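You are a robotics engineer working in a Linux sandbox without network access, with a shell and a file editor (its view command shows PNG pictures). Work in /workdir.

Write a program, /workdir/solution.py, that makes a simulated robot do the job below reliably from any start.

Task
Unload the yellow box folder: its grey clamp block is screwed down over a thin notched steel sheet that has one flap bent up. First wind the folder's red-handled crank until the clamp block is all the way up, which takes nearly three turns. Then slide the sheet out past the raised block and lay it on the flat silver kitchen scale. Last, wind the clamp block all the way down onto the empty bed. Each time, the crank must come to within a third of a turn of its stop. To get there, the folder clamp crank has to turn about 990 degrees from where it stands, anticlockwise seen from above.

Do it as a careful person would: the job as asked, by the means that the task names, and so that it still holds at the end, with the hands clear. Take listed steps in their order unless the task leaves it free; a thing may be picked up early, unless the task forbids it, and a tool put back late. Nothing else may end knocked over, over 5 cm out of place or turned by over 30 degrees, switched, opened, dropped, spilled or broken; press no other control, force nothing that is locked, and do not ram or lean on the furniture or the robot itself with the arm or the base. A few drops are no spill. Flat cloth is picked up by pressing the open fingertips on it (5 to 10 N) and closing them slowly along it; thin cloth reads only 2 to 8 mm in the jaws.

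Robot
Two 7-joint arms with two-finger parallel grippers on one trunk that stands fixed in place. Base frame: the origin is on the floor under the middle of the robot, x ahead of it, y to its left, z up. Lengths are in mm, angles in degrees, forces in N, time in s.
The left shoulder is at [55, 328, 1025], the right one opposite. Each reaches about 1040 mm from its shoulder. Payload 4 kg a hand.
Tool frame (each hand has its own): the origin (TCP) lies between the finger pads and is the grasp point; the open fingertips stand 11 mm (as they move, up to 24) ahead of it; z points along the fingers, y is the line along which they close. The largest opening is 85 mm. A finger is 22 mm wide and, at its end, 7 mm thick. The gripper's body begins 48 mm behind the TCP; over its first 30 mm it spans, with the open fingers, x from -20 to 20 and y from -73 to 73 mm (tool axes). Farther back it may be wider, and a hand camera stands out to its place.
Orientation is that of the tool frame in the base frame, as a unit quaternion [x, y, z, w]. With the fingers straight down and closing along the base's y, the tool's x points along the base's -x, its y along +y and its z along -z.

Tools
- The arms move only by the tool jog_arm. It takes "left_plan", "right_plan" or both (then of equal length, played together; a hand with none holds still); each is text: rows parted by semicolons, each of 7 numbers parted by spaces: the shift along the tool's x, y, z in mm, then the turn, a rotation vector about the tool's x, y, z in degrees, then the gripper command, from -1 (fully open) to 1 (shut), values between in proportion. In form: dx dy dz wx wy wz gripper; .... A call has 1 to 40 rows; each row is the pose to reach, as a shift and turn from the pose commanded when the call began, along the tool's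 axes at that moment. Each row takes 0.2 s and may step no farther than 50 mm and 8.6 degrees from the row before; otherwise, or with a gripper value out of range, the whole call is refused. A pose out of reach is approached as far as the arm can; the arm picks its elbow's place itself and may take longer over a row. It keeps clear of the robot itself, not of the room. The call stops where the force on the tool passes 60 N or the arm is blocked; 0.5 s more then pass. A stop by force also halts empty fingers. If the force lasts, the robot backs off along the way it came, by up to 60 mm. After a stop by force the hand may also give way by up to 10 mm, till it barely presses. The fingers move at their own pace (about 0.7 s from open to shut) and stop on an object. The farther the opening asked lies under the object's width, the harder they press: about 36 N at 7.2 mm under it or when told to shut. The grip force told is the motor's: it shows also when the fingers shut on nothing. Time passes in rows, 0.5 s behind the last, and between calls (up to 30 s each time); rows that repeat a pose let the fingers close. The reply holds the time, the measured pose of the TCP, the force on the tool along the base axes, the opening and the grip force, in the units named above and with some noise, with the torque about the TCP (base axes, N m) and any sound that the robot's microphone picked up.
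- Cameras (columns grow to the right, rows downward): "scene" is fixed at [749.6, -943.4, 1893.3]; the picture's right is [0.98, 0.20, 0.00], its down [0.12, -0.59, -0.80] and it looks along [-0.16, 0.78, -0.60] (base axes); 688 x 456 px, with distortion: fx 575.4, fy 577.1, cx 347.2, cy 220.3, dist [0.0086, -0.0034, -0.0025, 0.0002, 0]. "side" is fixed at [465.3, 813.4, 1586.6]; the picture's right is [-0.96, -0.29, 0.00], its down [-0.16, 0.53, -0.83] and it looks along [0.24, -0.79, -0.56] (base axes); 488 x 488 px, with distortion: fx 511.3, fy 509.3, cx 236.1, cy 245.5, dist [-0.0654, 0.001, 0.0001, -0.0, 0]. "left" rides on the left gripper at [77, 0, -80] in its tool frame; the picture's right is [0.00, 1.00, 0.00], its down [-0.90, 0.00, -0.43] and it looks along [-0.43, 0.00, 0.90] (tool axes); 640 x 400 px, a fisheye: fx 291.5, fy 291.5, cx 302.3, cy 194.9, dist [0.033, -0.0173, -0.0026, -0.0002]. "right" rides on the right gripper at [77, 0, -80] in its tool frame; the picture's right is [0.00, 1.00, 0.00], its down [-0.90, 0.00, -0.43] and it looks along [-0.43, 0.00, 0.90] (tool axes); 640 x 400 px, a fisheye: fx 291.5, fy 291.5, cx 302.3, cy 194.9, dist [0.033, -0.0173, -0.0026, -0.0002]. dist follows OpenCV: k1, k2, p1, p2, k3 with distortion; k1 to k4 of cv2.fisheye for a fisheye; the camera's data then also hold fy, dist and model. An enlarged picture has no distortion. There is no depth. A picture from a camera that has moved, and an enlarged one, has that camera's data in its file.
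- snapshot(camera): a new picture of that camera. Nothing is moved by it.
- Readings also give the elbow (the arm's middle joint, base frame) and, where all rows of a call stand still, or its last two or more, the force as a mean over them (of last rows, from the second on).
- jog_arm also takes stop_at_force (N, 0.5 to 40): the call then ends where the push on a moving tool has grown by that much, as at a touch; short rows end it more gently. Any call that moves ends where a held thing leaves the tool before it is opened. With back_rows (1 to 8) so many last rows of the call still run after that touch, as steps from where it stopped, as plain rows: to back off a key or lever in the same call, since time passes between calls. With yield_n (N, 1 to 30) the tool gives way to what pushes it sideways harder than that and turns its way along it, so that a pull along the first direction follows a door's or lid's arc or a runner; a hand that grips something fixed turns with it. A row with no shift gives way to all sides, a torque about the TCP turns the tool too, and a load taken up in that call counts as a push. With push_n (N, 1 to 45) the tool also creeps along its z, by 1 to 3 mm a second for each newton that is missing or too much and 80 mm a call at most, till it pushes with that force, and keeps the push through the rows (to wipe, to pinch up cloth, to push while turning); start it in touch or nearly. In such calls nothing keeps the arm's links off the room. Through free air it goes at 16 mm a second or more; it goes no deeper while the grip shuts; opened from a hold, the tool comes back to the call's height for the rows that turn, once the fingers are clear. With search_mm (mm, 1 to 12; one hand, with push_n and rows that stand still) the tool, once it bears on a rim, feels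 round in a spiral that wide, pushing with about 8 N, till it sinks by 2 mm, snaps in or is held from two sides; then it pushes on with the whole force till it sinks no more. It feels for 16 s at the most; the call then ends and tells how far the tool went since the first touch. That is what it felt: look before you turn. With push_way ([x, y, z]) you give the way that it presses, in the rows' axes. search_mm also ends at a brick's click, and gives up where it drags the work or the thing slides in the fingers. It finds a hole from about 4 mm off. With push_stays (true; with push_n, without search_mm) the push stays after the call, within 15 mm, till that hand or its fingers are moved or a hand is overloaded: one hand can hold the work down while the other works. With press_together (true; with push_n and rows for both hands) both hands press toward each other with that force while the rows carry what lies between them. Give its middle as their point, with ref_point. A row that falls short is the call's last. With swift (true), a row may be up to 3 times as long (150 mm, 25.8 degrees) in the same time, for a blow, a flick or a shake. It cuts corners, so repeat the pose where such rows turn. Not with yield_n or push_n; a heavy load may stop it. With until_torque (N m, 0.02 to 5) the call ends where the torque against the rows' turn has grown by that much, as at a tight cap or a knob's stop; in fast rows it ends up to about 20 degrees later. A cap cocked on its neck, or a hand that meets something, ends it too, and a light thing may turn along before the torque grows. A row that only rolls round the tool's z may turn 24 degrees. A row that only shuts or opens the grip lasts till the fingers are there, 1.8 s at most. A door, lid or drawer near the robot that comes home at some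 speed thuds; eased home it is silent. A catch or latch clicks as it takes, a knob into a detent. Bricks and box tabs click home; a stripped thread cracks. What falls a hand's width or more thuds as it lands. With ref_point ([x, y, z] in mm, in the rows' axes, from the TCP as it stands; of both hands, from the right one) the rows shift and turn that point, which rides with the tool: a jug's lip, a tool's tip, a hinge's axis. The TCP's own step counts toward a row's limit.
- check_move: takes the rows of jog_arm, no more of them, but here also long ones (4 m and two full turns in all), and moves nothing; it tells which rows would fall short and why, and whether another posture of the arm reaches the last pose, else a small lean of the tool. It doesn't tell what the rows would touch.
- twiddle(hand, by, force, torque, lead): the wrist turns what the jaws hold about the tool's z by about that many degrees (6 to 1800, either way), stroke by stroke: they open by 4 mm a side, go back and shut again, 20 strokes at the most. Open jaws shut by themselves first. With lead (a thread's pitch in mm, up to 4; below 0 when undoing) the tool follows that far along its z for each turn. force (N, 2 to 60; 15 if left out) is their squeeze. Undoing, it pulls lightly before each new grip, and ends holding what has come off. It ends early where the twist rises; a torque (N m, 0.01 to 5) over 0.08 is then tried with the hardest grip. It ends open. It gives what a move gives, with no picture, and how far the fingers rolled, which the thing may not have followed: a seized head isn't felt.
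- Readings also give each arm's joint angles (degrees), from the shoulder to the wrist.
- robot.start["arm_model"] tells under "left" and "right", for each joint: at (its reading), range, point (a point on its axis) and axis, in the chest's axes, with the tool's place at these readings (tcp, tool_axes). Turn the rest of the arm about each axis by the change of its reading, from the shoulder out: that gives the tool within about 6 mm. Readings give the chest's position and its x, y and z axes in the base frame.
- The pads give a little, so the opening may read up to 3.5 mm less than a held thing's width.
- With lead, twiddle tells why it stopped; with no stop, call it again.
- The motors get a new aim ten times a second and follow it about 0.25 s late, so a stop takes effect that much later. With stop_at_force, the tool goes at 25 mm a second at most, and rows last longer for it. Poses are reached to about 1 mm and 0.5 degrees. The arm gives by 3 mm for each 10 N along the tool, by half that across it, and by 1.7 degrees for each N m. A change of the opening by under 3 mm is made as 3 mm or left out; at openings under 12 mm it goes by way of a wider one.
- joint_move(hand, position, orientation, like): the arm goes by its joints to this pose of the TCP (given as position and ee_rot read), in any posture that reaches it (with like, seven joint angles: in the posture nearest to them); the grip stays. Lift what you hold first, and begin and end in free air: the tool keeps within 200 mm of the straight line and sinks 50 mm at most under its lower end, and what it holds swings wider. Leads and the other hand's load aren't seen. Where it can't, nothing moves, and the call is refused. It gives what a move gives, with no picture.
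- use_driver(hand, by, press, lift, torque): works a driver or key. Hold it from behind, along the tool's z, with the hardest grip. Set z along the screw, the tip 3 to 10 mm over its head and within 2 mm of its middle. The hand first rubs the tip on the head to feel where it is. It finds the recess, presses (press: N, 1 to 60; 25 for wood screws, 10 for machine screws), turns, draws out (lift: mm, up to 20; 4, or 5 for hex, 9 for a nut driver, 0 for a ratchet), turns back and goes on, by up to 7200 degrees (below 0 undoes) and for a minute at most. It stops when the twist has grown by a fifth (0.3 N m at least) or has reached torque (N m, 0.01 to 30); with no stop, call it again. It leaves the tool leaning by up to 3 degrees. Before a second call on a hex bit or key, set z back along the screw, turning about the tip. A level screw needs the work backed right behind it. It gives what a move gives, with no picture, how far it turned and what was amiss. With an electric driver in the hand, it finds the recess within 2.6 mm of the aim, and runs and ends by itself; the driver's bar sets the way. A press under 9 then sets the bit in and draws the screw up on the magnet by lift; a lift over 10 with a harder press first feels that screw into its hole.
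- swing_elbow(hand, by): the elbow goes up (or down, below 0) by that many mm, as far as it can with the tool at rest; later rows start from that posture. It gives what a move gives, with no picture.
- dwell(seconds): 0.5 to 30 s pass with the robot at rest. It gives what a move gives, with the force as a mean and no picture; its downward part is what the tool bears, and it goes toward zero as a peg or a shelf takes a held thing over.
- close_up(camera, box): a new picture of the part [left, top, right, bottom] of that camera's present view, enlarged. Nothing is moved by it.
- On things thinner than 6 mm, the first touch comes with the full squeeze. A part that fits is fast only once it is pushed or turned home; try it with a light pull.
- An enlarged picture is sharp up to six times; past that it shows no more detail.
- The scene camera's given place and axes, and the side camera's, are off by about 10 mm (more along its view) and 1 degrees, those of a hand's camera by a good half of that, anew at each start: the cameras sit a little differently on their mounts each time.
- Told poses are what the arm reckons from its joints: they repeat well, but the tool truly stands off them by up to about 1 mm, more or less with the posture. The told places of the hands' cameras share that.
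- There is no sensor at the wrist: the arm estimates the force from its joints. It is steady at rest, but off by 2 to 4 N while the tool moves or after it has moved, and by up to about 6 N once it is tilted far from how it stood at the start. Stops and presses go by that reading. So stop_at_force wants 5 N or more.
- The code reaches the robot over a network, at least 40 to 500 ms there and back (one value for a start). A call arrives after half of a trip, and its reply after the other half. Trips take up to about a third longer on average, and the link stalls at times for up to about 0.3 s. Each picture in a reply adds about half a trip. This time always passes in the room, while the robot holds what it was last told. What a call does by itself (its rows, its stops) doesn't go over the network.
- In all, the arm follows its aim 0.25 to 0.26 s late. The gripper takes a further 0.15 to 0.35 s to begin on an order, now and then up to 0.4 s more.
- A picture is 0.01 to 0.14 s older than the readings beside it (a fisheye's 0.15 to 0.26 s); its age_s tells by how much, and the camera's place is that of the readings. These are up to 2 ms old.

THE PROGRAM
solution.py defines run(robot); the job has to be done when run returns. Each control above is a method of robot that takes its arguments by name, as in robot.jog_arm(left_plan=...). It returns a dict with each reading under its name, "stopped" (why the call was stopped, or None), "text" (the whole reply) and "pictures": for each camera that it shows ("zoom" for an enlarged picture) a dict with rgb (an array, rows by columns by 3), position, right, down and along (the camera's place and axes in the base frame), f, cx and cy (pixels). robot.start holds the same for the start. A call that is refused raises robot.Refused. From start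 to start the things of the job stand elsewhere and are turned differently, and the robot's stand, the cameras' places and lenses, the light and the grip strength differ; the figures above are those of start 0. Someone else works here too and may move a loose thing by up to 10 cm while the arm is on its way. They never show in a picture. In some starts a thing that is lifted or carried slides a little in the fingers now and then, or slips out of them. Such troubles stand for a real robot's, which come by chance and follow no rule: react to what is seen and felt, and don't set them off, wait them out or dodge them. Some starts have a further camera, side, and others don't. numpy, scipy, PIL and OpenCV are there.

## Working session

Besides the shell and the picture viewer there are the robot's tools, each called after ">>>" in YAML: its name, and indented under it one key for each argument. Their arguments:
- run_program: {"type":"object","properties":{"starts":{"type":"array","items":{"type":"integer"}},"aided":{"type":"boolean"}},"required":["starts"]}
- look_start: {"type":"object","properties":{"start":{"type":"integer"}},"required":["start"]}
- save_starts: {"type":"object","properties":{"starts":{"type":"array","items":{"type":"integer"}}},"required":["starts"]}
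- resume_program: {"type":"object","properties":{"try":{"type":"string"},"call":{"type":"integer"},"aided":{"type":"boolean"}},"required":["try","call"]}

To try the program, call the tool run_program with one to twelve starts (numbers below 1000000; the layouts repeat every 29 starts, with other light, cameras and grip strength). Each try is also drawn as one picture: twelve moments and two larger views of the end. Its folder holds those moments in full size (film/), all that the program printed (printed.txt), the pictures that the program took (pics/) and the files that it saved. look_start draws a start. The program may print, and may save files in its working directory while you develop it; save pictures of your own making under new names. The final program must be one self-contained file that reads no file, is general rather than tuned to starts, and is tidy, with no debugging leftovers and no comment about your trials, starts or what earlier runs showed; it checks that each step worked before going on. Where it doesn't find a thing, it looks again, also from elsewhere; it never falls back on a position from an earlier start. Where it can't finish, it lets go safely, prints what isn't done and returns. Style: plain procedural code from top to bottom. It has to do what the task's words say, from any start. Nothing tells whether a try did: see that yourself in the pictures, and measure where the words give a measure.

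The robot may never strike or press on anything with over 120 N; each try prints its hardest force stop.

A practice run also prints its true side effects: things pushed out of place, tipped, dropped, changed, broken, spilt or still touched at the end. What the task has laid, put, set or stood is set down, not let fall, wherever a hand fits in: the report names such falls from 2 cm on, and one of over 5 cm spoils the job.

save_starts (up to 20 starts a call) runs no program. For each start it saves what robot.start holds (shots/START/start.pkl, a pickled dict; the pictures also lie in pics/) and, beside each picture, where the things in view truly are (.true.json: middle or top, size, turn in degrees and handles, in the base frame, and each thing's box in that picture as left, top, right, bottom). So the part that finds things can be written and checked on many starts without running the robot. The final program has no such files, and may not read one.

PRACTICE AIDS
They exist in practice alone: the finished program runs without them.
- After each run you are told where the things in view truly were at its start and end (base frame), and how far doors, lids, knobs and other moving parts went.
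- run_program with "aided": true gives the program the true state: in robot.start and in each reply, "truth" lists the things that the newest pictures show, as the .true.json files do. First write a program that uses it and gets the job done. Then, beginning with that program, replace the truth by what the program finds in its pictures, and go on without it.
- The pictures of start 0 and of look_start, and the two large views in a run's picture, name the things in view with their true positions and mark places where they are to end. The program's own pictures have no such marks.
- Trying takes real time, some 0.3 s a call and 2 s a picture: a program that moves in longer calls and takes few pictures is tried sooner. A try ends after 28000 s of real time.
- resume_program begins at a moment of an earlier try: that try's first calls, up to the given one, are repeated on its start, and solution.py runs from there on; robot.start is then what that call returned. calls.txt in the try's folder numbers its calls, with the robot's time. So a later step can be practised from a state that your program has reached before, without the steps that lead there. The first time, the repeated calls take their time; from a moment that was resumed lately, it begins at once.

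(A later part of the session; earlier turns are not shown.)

>>> run_program:
  starts: [1015,1016,1017,1018,1020,1023,1026,1029,1031,1035]

```text
start 1015: the program ran to its end; ended at 190 s after 88 calls; force stops 0; side effects: none; picture: runs/025_start1015/film.png
truly, at the start (base frame, mm): folder clamp crank middle [769.0, 330.0, 1141.0], turned to 90.0 degrees (shut 0.0, open 1080.0); notched steel blank middle [680.0, 330.0, 961.0], turned 90.0 degrees; kitchen scale middle [710.0, -130.0, 869.0], turned 0.0 degrees; long flap middle [602.0, 330.0, 961.0], turned to 0.0 degrees (shut 0.0, open 90.0); folder apron lever middle [590.0, 330.0, 942.0], turned to -0.0 degrees (shut 0.0, open 93.0); end flap middle [680.0, 420.0, 984.0], turned to 90.0 degrees (shut 0.0, open 90.0); end flap middle [680.0, 217.0, 961.0], turned to 1.0 degrees (shut 0.0, open 90.0); folder clamp finger middle [728.0, 330.0, 989.0], slid to 2.0 (shut 0.0, open 24.0); long flap middle [759.0, 330.0, 962.0], turned to 3.2 degrees (shut 0.0, open 90.0)
truly, at the end (base frame, mm): folder clamp crank middle [732.0, 293.0, 1139.0], turned to -0.0 degrees (shut 0.0, open 1080.0); notched steel blank middle [687.0, -119.0, 879.0], turned 56.0 degrees; kitchen scale middle [710.0, -130.0, 869.0], turned 0.0 degrees; end flap middle [623.0, -213.0, 879.0], turned to 1.0 degrees (shut 0.0, open 90.0); folder apron lever middle [590.0, 330.0, 942.0], turned to -0.0 degrees (shut 0.0, open 93.0); folder clamp finger middle [728.0, 330.0, 987.0], slid to -0.0 (shut 0.0, open 24.0); long flap middle [623.0, -75.0, 878.0], turned to -0.0 degrees (shut 0.0, open 90.0)
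truly, parts that move: folder clamp crank turns from 0 (shut) to 1080 (open) degrees: 90 at the start, -0 to 1080 on the way, -0 at the end; long flap turns from 0 (shut) to 90 (open) degrees: 0 at the start, 0 to 0 on the way, -0 at the end; folder apron lever turns from 0 (shut) to 93 (open) degrees: -0 at the start, -0 to -0 on the way, -0 at the end; end flap turns from 0 (shut) to 90 (open) degrees: 90 at the start, 90 to 90 on the way, 90 at the end; end flap turns from 0 (shut) to 90 (open) degrees: 1 at the start, 1 to 1 on the way, 1 at the end; folder clamp finger slides from 0 (shut) to 24 (open) mm: 2 at the start, -0 to 24 on the way, -0 at the end; long flap turns from 0 (shut) to 90 (open) degrees: 3.2 at the start, 3.2 to 3.2 on the way, 3.2 at the end; long flap turns from 0 (shut) to 90 (open) degrees: 0 at the start, 0 to 0 on the way, -0 at the end
Done: the sheet lies on the scale and the clamp block is down on the empty bed.

start 1016: the program ran to its end; ended at 190 s after 92 calls; force stops 0; side effects: none; picture: runs/025_start1016/film.png
truly, at the start (base frame, mm): folder clamp crank middle [719.0, 230.0, 1141.0], turned to 90.0 degrees (shut 0.0, open 1080.0); notched steel blank middle [630.0, 230.0, 961.0], turned 90.0 degrees; kitchen scale middle [660.0, -230.0, 869.0], turned 0.0 degrees; long flap middle [552.0, 230.0, 961.0], turned to 0.0 degrees (shut 0.0, open 90.0); folder apron lever middle [540.0, 230.0, 942.0], turned to -0.0 degrees (shut 0.0, open 93.0); end flap middle [630.0, 320.0, 984.0], turned to 90.0 degrees (shut 0.0, open 90.0); folder clamp finger middle [678.0, 230.0, 989.0], slid to 2.0 (shut 0.0, open 24.0); end flap middle [630.0, 117.0, 961.0], turned to 1.0 degrees (shut 0.0, open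 90.0); long flap middle [709.0, 230.0, 962.0], turned to 3.2 degrees (shut 0.0, open 90.0); kitchen scale tare button middle [715.0, -316.0, 879.0], slid to -0.0 (shut 0.0, open 2.0)
truly, at the end (base frame, mm): folder clamp crank middle [682.0, 193.0, 1139.0], turned to 0.1 degrees (shut 0.0, open 1080.0); notched steel blank middle [643.0, -221.0, 878.0], turned 55.0 degrees; kitchen scale middle [660.0, -230.0, 869.0], turned 0.0 degrees; end flap middle [578.0, -315.0, 879.0], turned to 1.0 degrees (shut 0.0, open 90.0); long flap middle [579.0, -177.0, 878.0], turned to -0.0 degrees (shut 0.0, open 90.0); folder apron lever middle [540.0, 230.0, 942.0], turned to -0.0 degrees (shut 0.0, open 93.0); folder clamp finger middle [678.0, 230.0, 987.0], slid to 0.0 (shut 0.0, open 24.0); long flap middle [707.0, -266.0, 880.0], turned to 3.2 degrees (shut 0.0, open 90.0); kitchen scale tare button middle [715.0, -316.0, 879.0], slid to -0.0 (shut 0.0, open 2.0); end flap middle [695.0, -148.0, 902.0], turned to 89.8 degrees (shut 0.0, open 90.0)
truly, parts that move: folder clamp crank turns from 0 (shut) to 1080 (open) degrees: 90 at the start, 0.1 to 1080 on the way, 0.1 at the end; long flap turns from 0 (shut) to 90 (open) degrees: 0 at the start, 0 to 0 on the way, -0 at the end; folder apron lever turns from 0 (shut) to 93 (open) degrees: -0 at the start, -0 to -0 on the way, -0 at the end; end flap turns from 0 (shut) to 90 (open) degrees: 90 at the start, 90 to 90 on the way, 90 at the end; folder clamp finger slides from 0 (shut) to 24 (open) mm: 2 at the start, 0 to 24 on the way, 0 at the end; end flap turns from 0 (shut) to 90 (open) degrees: 1 at the start, 1 to 1 on the way, 1 at the end; long flap turns from 0 (shut) to 90 (open) degrees: 3.2 at the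 start, 3.2 to 3.2 on the way, 3.2 at the end; kitchen scale tare button slides from 0 (shut) to 2 (open) mm: -0 at the start, -0 to -0 on the way, -0 at the end
Done: the sheet lies on the scale and the clamp block is down on the empty bed.

start 1017: the program ran to its end; ended at 190 s after 92 calls; force stops 0; side effects: none; picture: runs/025_start1017/film.png
truly, at the start (base frame, mm): folder clamp crank middle [719.0, 180.0, 1141.0], turned to 90.0 degrees (shut 0.0, open 1080.0); notched steel blank middle [630.0, 180.0, 961.0], turned 90.0 degrees; kitchen scale middle [660.0, -280.0, 869.0], turned 0.0 degrees; long flap middle [552.0, 180.0, 961.0], turned to 0.0 degrees (shut 0.0, open 90.0); folder apron lever middle [540.0, 180.0, 942.0], turned to -0.0 degrees (shut 0.0, open 93.0); end flap middle [630.0, 270.0, 984.0], turned to 90.0 degrees (shut 0.0, open 90.0); folder clamp finger middle [678.0, 180.0, 989.0], slid to 2.0 (shut 0.0, open 24.0); long flap middle [709.0, 180.0, 962.0], turned to 3.2 degrees (shut 0.0, open 90.0); end flap middle [630.0, 67.0, 961.0], turned to 1.0 degrees (shut 0.0, open 90.0); kitchen scale tare button middle [715.0, -366.0, 879.0], slid to -0.0 (shut 0.0, open 2.0)
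truly, at the end (base frame, mm): folder clamp crank middle [682.0, 143.0, 1139.0], turned to 0.2 degrees (shut 0.0, open 1080.0); notched steel blank middle [645.0, -264.0, 878.0], turned 56.0 degrees; kitchen scale middle [660.0, -280.0, 869.0], turned 0.0 degrees; end flap middle [581.0, -357.0, 879.0], turned to 1.0 degrees (shut 0.0, open 90.0); long flap middle [580.0, -219.0, 878.0], turned to -0.0 degrees (shut 0.0, open 90.0); folder apron lever middle [540.0, 180.0, 942.0], turned to -0.0 degrees (shut 0.0, open 93.0); folder clamp finger middle [678.0, 180.0, 987.0], slid to 0.0 (shut 0.0, open 24.0); long flap middle [710.0, -308.0, 880.0], turned to 3.2 degrees (shut 0.0, open 90.0); end flap middle [696.0, -189.0, 902.0], turned to 89.8 degrees (shut 0.0, open 90.0); kitchen scale tare button middle [715.0, -366.0, 879.0], slid to -0.0 (shut 0.0, open 2.0)
truly, parts that move: folder clamp crank turns from 0 (shut) to 1080 (open) degrees: 90 at the start, -0 to 1080 on the way, 0.2 at the end; long flap turns from 0 (shut) to 90 (open) degrees: 0 at the start, 0 to 0 on the way, -0 at the end; folder apron lever turns from 0 (shut) to 93 (open) degrees: -0 at the start, -0 to -0 on the way, -0 at the end; end flap turns from 0 (shut) to 90 (open) degrees: 90 at the start, 90 to 90 on the way, 90 at the end; folder clamp finger slides from 0 (shut) to 24 (open) mm: 2 at the start, -0 to 24 on the way, 0 at the end; long flap turns from 0 (shut) to 90 (open) degrees: 3.2 at the start, 3.2 to 3.2 on the way, 3.2 at the end; end flap turns from 0 (shut) to 90 (open) degrees: 1 at the start, 1 to 1 on the way, 1 at the end; kitchen scale tare button slides from 0 (shut) to 2 (open) mm: -0 at the start, -0 to -0 on the way, -0 at the end
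Done: the sheet lies on the scale and the clamp block is down on the empty bed.

start 1018: the program ran to its end; ended at 178 s after 89 calls; force stops 0; side effects: none; picture: runs/025_start1018/film.png
truly, at the start (base frame, mm): folder clamp crank middle [869.0, 130.0, 1141.0], turned to 90.0 degrees (shut 0.0, open 1080.0); notched steel blank middle [780.0, 130.0, 961.0], turned 90.0 degrees; kitchen scale middle [810.0, -330.0, 869.0], turned 0.0 degrees; folder apron lever middle [690.0, 130.0, 942.0], turned to -0.0 degrees (shut 0.0, open 93.0); long flap middle [702.0, 130.0, 961.0], turned to 0.0 degrees (shut 0.0, open 90.0); end flap middle [780.0, 220.0, 984.0], turned to 90.0 degrees (shut 0.0, open 90.0)
truly, at the end (base frame, mm): folder clamp crank middle [832.0, 93.0, 1139.0], turned to 0.0 degrees (shut 0.0, open 1080.0); notched steel blank middle [788.0, -317.0, 878.0], turned 55.0 degrees; kitchen scale middle [810.0, -330.0, 869.0], turned 0.0 degrees; folder apron lever middle [690.0, 130.0, 942.0], turned to -0.0 degrees (shut 0.0, open 93.0); folder clamp finger middle [828.0, 130.0, 987.0], slid to -0.0 (shut 0.0, open 24.0); long flap middle [724.0, -272.0, 878.0], turned to -0.0 degrees (shut 0.0, open 90.0); end flap middle [723.0, -410.0, 879.0], turned to 1.0 degrees (shut 0.0, open 90.0)
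truly, parts that move: folder clamp crank turns from 0 (shut) to 1080 (open) degrees: 90 at the start, 0 to 1080 on the way, 0 at the end; folder apron lever turns from 0 (shut) to 93 (open) degrees: -0 at the start, -0 to -0 on the way, -0 at the end; long flap turns from 0 (shut) to 90 (open) degrees: 0 at the start, 0 to 0 on the way, -0 at the end; end flap turns from 0 (shut) to 90 (open) degrees: 90 at the start, 1 to 90 on the way, 1 at the end; end flap turns from 0 (shut) to 90 (open) degrees: 90 at the start, 90 to 90 on the way, 90 at the end; folder clamp finger slides from 0 (shut) to 24 (open) mm: 2 at the start, -0 to 24 on the way, -0 at the end; end flap turns from 0 (shut) to 90 (open) degrees: 1 at the start, 1 to 1 on the way, 1 at the end; long flap turns from 0 (shut) to 90 (open) degrees: 0 at the start, 0 to 0 on the way, -0 at the end
Done: the sheet lies on the scale and the clamp block is down on the empty bed.

start 1020: the program ran to its end; ended at 189 s after 91 calls; force stops 0; side effects: none; picture: runs/025_start1020/film.png
truly, at the start (base frame, mm): folder clamp crank middle [819.0, 180.0, 1141.0], turned to 90.0 degrees (shut 0.0, open 1080.0); notched steel blank middle [730.0, 180.0, 961.0], turned 90.0 degrees; kitchen scale middle [760.0, -280.0, 869.0], turned 0.0 degrees; long flap middle [652.0, 180.0, 961.0], turned to 0.0 degrees (shut 0.0, open 90.0); folder apron lever middle [640.0, 180.0, 942.0], turned to -0.0 degrees (shut 0.0, open 93.0); end flap middle [730.0, 270.0, 984.0], turned to 90.0 degrees (shut 0.0, open 90.0)
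truly, at the end (base frame, mm): folder clamp crank middle [782.0, 143.0, 1139.0], turned to 0.0 degrees (shut 0.0, open 1080.0); notched steel blank middle [741.0, -272.0, 879.0], turned 55.0 degrees; kitchen scale middle [760.0, -280.0, 869.0], turned 0.0 degrees; end flap middle [676.0, -365.0, 879.0], turned to 1.0 degrees (shut 0.0, open 90.0); folder apron lever middle [640.0, 180.0, 942.0], turned to -0.0 degrees (shut 0.0, open 93.0); folder clamp finger middle [778.0, 180.0, 987.0], slid to 0.0 (shut 0.0, open 24.0); long flap middle [677.0, -227.0, 878.0], turned to -0.0 degrees (shut 0.0, open 90.0)
truly, parts that move: folder clamp crank turns from 0 (shut) to 1080 (open) degrees: 90 at the start, 0 to 1080 on the way, 0 at the end; long flap turns from 0 (shut) to 90 (open) degrees: 0 at the start, 0 to 0 on the way, -0 at the end; folder apron lever turns from 0 (shut) to 93 (open) degrees: -0 at the start, -0 to -0 on the way, -0 at the end; end flap turns from 0 (shut) to 90 (open) degrees: 90 at the start, 1 to 90 on the way, 1 at the end; end flap turns from 0 (shut) to 90 (open) degrees: 90 at the start, 90 to 90 on the way, 90 at the end; end flap turns from 0 (shut) to 90 (open) degrees: 1 at the start, 1 to 1 on the way, 1 at the end; folder clamp finger slides from 0 (shut) to 24 (open) mm: 2 at the start, -0 to 24 on the way, 0 at the end; long flap turns from 0 (shut) to 90 (open) degrees: 0 at the start, 0 to 0 on the way, -0 at the end
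Done: the sheet lies on the scale and the clamp block is down on the empty bed.

start 1023: the program ran to its end; ended at 209 s after 94 calls; force stops 0; side effects: none; picture: runs/025_start1023/film.png
truly, at the start (base frame, mm): folder clamp crank middle [719.0, 130.0, 1141.0], turned to 90.0 degrees (shut 0.0, open 1080.0); notched steel blank middle [630.0, 130.0, 961.0], turned 90.0 degrees; kitchen scale middle [660.0, -330.0, 869.0], turned 0.0 degrees; end flap middle [630.0, 220.0, 984.0], turned to 90.0 degrees (shut 0.0, open 90.0); long flap middle [552.0, 130.0, 961.0], turned to 0.0 degrees (shut 0.0, open 90.0); folder apron lever middle [540.0, 130.0, 942.0], turned to -0.0 degrees (shut 0.0, open 93.0); folder clamp finger middle [678.0, 130.0, 989.0], slid to 2.0 (shut 0.0, open 24.0); long flap middle [709.0, 130.0, 962.0], turned to 3.2 degrees (shut 0.0, open 90.0); kitchen scale tare button middle [715.0, -416.0, 879.0], slid to -0.0 (shut 0.0, open 2.0); end flap middle [630.0, 17.0, 961.0], turned to 1.0 degrees (shut 0.0, open 90.0)
truly, at the end (base frame, mm): folder clamp crank middle [682.0, 93.0, 1139.0], turned to -0.0 degrees (shut 0.0, open 1080.0); notched steel blank middle [641.0, -320.0, 879.0], turned 56.0 degrees; kitchen scale middle [660.0, -330.0, 869.0], turned 0.0 degrees; long flap middle [576.0, -276.0, 878.0], turned to -0.0 degrees (shut 0.0, open 90.0); end flap middle [577.0, -414.0, 879.0], turned to 1.0 degrees (shut 0.0, open 90.0); end flap middle [692.0, -246.0, 902.0], turned to 89.8 degrees (shut 0.0, open 90.0); folder apron lever middle [540.0, 130.0, 942.0], turned to -0.0 degrees (shut 0.0, open 93.0); folder clamp finger middle [678.0, 130.0, 987.0], slid to -0.0 (shut 0.0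, open 24.0); long flap middle [705.0, -365.0, 880.0], turned to 3.2 degrees (shut 0.0, open 90.0); kitchen scale tare button middle [715.0, -416.0, 879.0], slid to -0.0 (shut 0.0, open 2.0)
truly, parts that move: folder clamp crank turns from 0 (shut) to 1080 (open) degrees: 90 at the start, -0 to 1080 on the way, -0 at the end; end flap turns from 0 (shut) to 90 (open) degrees: 90 at the start, 90 to 90 on the way, 90 at the end; long flap turns from 0 (shut) to 90 (open) degrees: 0 at the start, 0 to 0 on the way, 0 at the end; folder apron lever turns from 0 (shut) to 93 (open) degrees: -0 at the start, -0 to -0 on the way, -0 at the end; folder clamp finger slides from 0 (shut) to 24 (open) mm: 2 at the start, -0 to 24 on the way, -0 at the end; long flap turns from 0 (shut) to 90 (open) degrees: 3.2 at the start, 3.2 to 3.2 on the way, 3.2 at the end; kitchen scale tare button slides from 0 (shut) to 2 (open) mm: -0 at the start, -0 to -0 on the way, -0 at the end; end flap turns from 0 (shut) to 90 (open) degrees: 1 at the start, 1 to 1 on the way, 1 at the end
Done: the sheet lies on the scale and the clamp block is down on the empty bed.

start 1026: the program ran to its end; ended at 189 s after 90 calls; force stops 0; side effects: none; picture: runs/025_start1026/film.png
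truly, at the start (base frame, mm): folder clamp crank middle [719.0, 280.0, 1141.0], turned to 90.0 degrees (shut 0.0, open 1080.0); notched steel blank middle [630.0, 280.0, 961.0], turned 90.0 degrees; kitchen scale middle [660.0, -180.0, 869.0], turned 0.0 degrees; long flap middle [552.0, 280.0, 961.0], turned to 0.0 degrees (shut 0.0, open 90.0); folder apron lever middle [540.0, 280.0, 942.0], turned to -0.0 degrees (shut 0.0, open 93.0); end flap middle [630.0, 370.0, 984.0], turned to 90.0 degrees (shut 0.0, open 90.0); folder clamp finger middle [678.0, 280.0, 989.0], slid to 2.0 (shut 0.0, open 24.0); end flap middle [630.0, 167.0, 961.0], turned to 1.0 degrees (shut 0.0, open 90.0); long flap middle [709.0, 280.0, 962.0], turned to 3.2 degrees (shut 0.0, open 90.0); kitchen scale tare button middle [715.0, -266.0, 879.0], slid to -0.0 (shut 0.0, open 2.0)
truly, at the end (base frame, mm): folder clamp crank middle [682.0, 243.0, 1139.0], turned to 0.4 degrees (shut 0.0, open 1080.0); notched steel blank middle [638.0, -168.0, 878.0], turned 56.0 degrees; kitchen scale middle [660.0, -180.0, 869.0], turned 0.0 degrees; end flap middle [574.0, -262.0, 879.0], turned to 1.0 degrees (shut 0.0, open 90.0); long flap middle [573.0, -124.0, 878.0], turned to -0.0 degrees (shut 0.0, open 90.0); folder apron lever middle [540.0, 280.0, 942.0], turned to -0.0 degrees (shut 0.0, open 93.0); folder clamp finger middle [678.0, 280.0, 987.0], slid to 0.0 (shut 0.0, open 24.0); kitchen scale tare button middle [715.0, -266.0, 879.0], slid to -0.0 (shut 0.0, open 2.0); long flap middle [703.0, -213.0, 880.0], turned to 3.2 degrees (shut 0.0, open 90.0)
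truly, parts that move: folder clamp crank turns from 0 (shut) to 1080 (open) degrees: 90 at the start, 0 to 1080 on the way, 0.4 at the end; long flap turns from 0 (shut) to 90 (open) degrees: 0 at the start, 0 to 0 on the way, -0 at the end; folder apron lever turns from 0 (shut) to 93 (open) degrees: -0 at the start, -0 to -0 on the way, -0 at the end; end flap turns from 0 (shut) to 90 (open) degrees: 90 at the start, 90 to 90 on the way, 90 at the end; folder clamp finger slides from 0 (shut) to 24 (open) mm: 2 at the start, -0 to 24 on the way, 0 at the end; end flap turns from 0 (shut) to 90 (open) degrees: 1 at the start, 1 to 1 on the way, 1 at the end; long flap turns from 0 (shut) to 90 (open) degrees: 3.2 at the start, 3.2 to 3.2 on the way, 3.2 at the end; kitchen scale tare button slides from 0 (shut) to 2 (open) mm: -0 at the start, -0 to -0 on the way, -0 at the end
Done: the sheet lies on the scale and the clamp block is down on the empty bed.

start 1029: the program ran to its end; ended at 178 s after 89 calls; force stops 0; side effects: none; picture: runs/025_start1029/film.png
truly, at the start (base frame, mm): folder clamp crank middle [869.0, 280.0, 1141.0], turned to 90.0 degrees (shut 0.0, open 1080.0); notched steel blank middle [780.0, 280.0, 961.0], turned 90.0 degrees; kitchen scale middle [810.0, -180.0, 869.0], turned 0.0 degrees; folder apron lever middle [690.0, 280.0, 942.0], turned to -0.0 degrees (shut 0.0, open 93.0); long flap middle [702.0, 280.0, 961.0], turned to 0.0 degrees (shut 0.0, open 90.0); end flap middle [780.0, 370.0, 984.0], turned to 90.0 degrees (shut 0.0, open 90.0)
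truly, at the end (base frame, mm): folder clamp crank middle [832.0, 243.0, 1139.0], turned to -0.0 degrees (shut 0.0, open 1080.0); notched steel blank middle [791.0, -165.0, 878.0], turned 57.0 degrees; kitchen scale middle [810.0, -180.0, 869.0], turned 0.0 degrees; folder apron lever middle [690.0, 280.0, 942.0], turned to -0.0 degrees (shut 0.0, open 93.0); folder clamp finger middle [828.0, 280.0, 987.0], slid to -0.0 (shut 0.0, open 24.0); end flap middle [729.0, -260.0, 879.0], turned to 1.0 degrees (shut 0.0, open 90.0)
truly, parts that move: folder clamp crank turns from 0 (shut) to 1080 (open) degrees: 90 at the start, 0 to 1080 on the way, -0 at the end; folder apron lever turns from 0 (shut) to 93 (open) degrees: -0 at the start, -0 to -0 on the way, -0 at the end; long flap turns from 0 (shut) to 90 (open) degrees: 0 at the start, 0 to 0 on the way, -0 at the end; end flap turns from 0 (shut) to 90 (open) degrees: 90 at the start, 1 to 90 on the way, 1 at the end; folder clamp finger slides from 0 (shut) to 24 (open) mm: 2 at the start, -0 to 24 on the way, -0 at the end; end flap turns from 0 (shut) to 90 (open) degrees: 90 at the start, 90 to 90 on the way, 90 at the end; end flap turns from 0 (shut) to 90 (open) degrees: 1 at the start, 1 to 1 on the way, 1 at the end; long flap turns from 0 (shut) to 90 (open) degrees: 0 at the start, 0 to 0 on the way, 0 at the end
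Done: the sheet lies on the scale and the clamp block is down on the empty bed.

start 1031: the program ran to its end; ended at 217 s after 92 calls; force stops 0; side effects: none; picture: runs/025_start1031/film.png
truly, at the start (base frame, mm): folder clamp crank middle [769.0, 180.0, 1141.0], turned to 90.0 degrees (shut 0.0, open 1080.0); notched steel blank middle [680.0, 180.0, 961.0], turned 90.0 degrees; kitchen scale middle [710.0, -280.0, 869.0], turned 0.0 degrees; end flap middle [680.0, 270.0, 984.0], turned to 90.0 degrees (shut 0.0, open 90.0); long flap middle [602.0, 180.0, 961.0], turned to 0.0 degrees (shut 0.0, open 90.0); folder apron lever middle [590.0, 180.0, 942.0], turned to -0.0 degrees (shut 0.0, open 93.0); folder clamp finger middle [728.0, 180.0, 989.0], slid to 2.0 (shut 0.0, open 24.0); long flap middle [759.0, 180.0, 962.0], turned to 3.2 degrees (shut 0.0, open 90.0); end flap middle [680.0, 67.0, 961.0], turned to 1.0 degrees (shut 0.0, open 90.0)
truly, at the end (base frame, mm): folder clamp crank middle [732.0, 143.0, 1139.0], turned to 0.3 degrees (shut 0.0, open 1080.0); notched steel blank middle [691.0, -267.0, 878.0], turned 56.0 degrees; kitchen scale middle [710.0, -280.0, 869.0], turned 0.0 degrees; end flap middle [628.0, -361.0, 879.0], turned to 1.0 degrees (shut 0.0, open 90.0); long flap middle [626.0, -223.0, 878.0], turned to -0.0 degrees (shut 0.0, open 90.0); folder apron lever middle [590.0, 180.0, 942.0], turned to -0.0 degrees (shut 0.0, open 93.0); folder clamp finger middle [728.0, 180.0, 987.0], slid to 0.0 (shut 0.0, open 24.0)
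truly, parts that move: folder clamp crank turns from 0 (shut) to 1080 (open) degrees: 90 at the start, 0.3 to 1080 on the way, 0.3 at the end; end flap turns from 0 (shut) to 90 (open) degrees: 90 at the start, 90 to 90 on the way, 90 at the end; long flap turns from 0 (shut) to 90 (open) degrees: 0 at the start, 0 to 0 on the way, 0 at the end; folder apron lever turns from 0 (shut) to 93 (open) degrees: -0 at the start, -0 to -0 on the way, -0 at the end; folder clamp finger slides from 0 (shut) to 24 (open) mm: 2 at the start, 0 to 24 on the way, 0 at the end; long flap turns from 0 (shut) to 90 (open) degrees: 3.2 at the start, 3.2 to 3.2 on the way, 3.2 at the end; end flap turns from 0 (shut) to 90 (open) degrees: 1 at the start, 1 to 1 on the way, 1 at the end; end flap turns from 0 (shut) to 90 (open) degrees: 90 at the start, 1 to 90 on the way, 1 at the end
Done: the sheet lies on the scale and the clamp block is down on the empty bed.

start 1035: the program ran to its end; ended at 200 s after 94 calls; force stops 0; side effects: none; picture: runs/025_start1035/film.png
truly, at the start (base frame, mm): folder clamp crank middle [769.0, 130.0, 1141.0], turned to 90.0 degrees (shut 0.0, open 1080.0); notched steel blank middle [680.0, 130.0, 961.0], turned 90.0 degrees; kitchen scale middle [710.0, -330.0, 869.0], turned 0.0 degrees; long flap middle [602.0, 130.0, 961.0], turned to 0.0 degrees (shut 0.0, open 90.0); folder apron lever middle [590.0, 130.0, 942.0], turned to -0.0 degrees (shut 0.0, open 93.0); end flap middle [680.0, 220.0, 984.0], turned to 90.0 degrees (shut 0.0, open 90.0); folder clamp finger middle [728.0, 130.0, 989.0], slid to 2.0 (shut 0.0, open 24.0)
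truly, at the end (base frame, mm): folder clamp crank middle [732.0, 93.0, 1139.0], turned to 0.0 degrees (shut 0.0, open 1080.0); notched steel blank middle [687.0, -319.0, 878.0], turned 56.0 degrees; kitchen scale middle [710.0, -330.0, 869.0], turned 0.0 degrees; long flap middle [622.0, -274.0, 878.0], turned to -0.0 degrees (shut 0.0, open 90.0); end flap middle [623.0, -412.0, 879.0], turned to 1.0 degrees (shut 0.0, open 90.0); folder apron lever middle [590.0, 130.0, 942.0], turned to -0.0 degrees (shut 0.0, open 93.0); folder clamp finger middle [728.0, 130.0, 987.0], slid to 0.0 (shut 0.0, open 24.0); end flap middle [738.0, -244.0, 902.0], turned to 89.8 degrees (shut 0.0, open 90.0)
truly, parts that move: folder clamp crank turns from 0 (shut) to 1080 (open) degrees: 90 at the start, -0 to 1080 on the way, 0 at the end; long flap turns from 0 (shut) to 90 (open) degrees: 0 at the start, 0 to 0 on the way, -0 at the end; folder apron lever turns from 0 (shut) to 93 (open) degrees: -0 at the start, -0 to -0 on the way, -0 at the end; end flap turns from 0 (shut) to 90 (open) degrees: 90 at the start, 90 to 90 on the way, 90 at the end; folder clamp finger slides from 0 (shut) to 24 (open) mm: 2 at the start, -0 to 24 on the way, 0 at the end; end flap turns from 0 (shut) to 90 (open) degrees: 90 at the start, 90 to 90 on the way, 90 at the end; end flap turns from 0 (shut) to 90 (open) degrees: 1 at the start, 1 to 1 on the way, 1 at the end; long flap turns from 0 (shut) to 90 (open) degrees: 0 at the start, 0 to 0 on the way, -0 at the end
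Done: the sheet lies on the scale and the clamp block is down on the empty bed.
```

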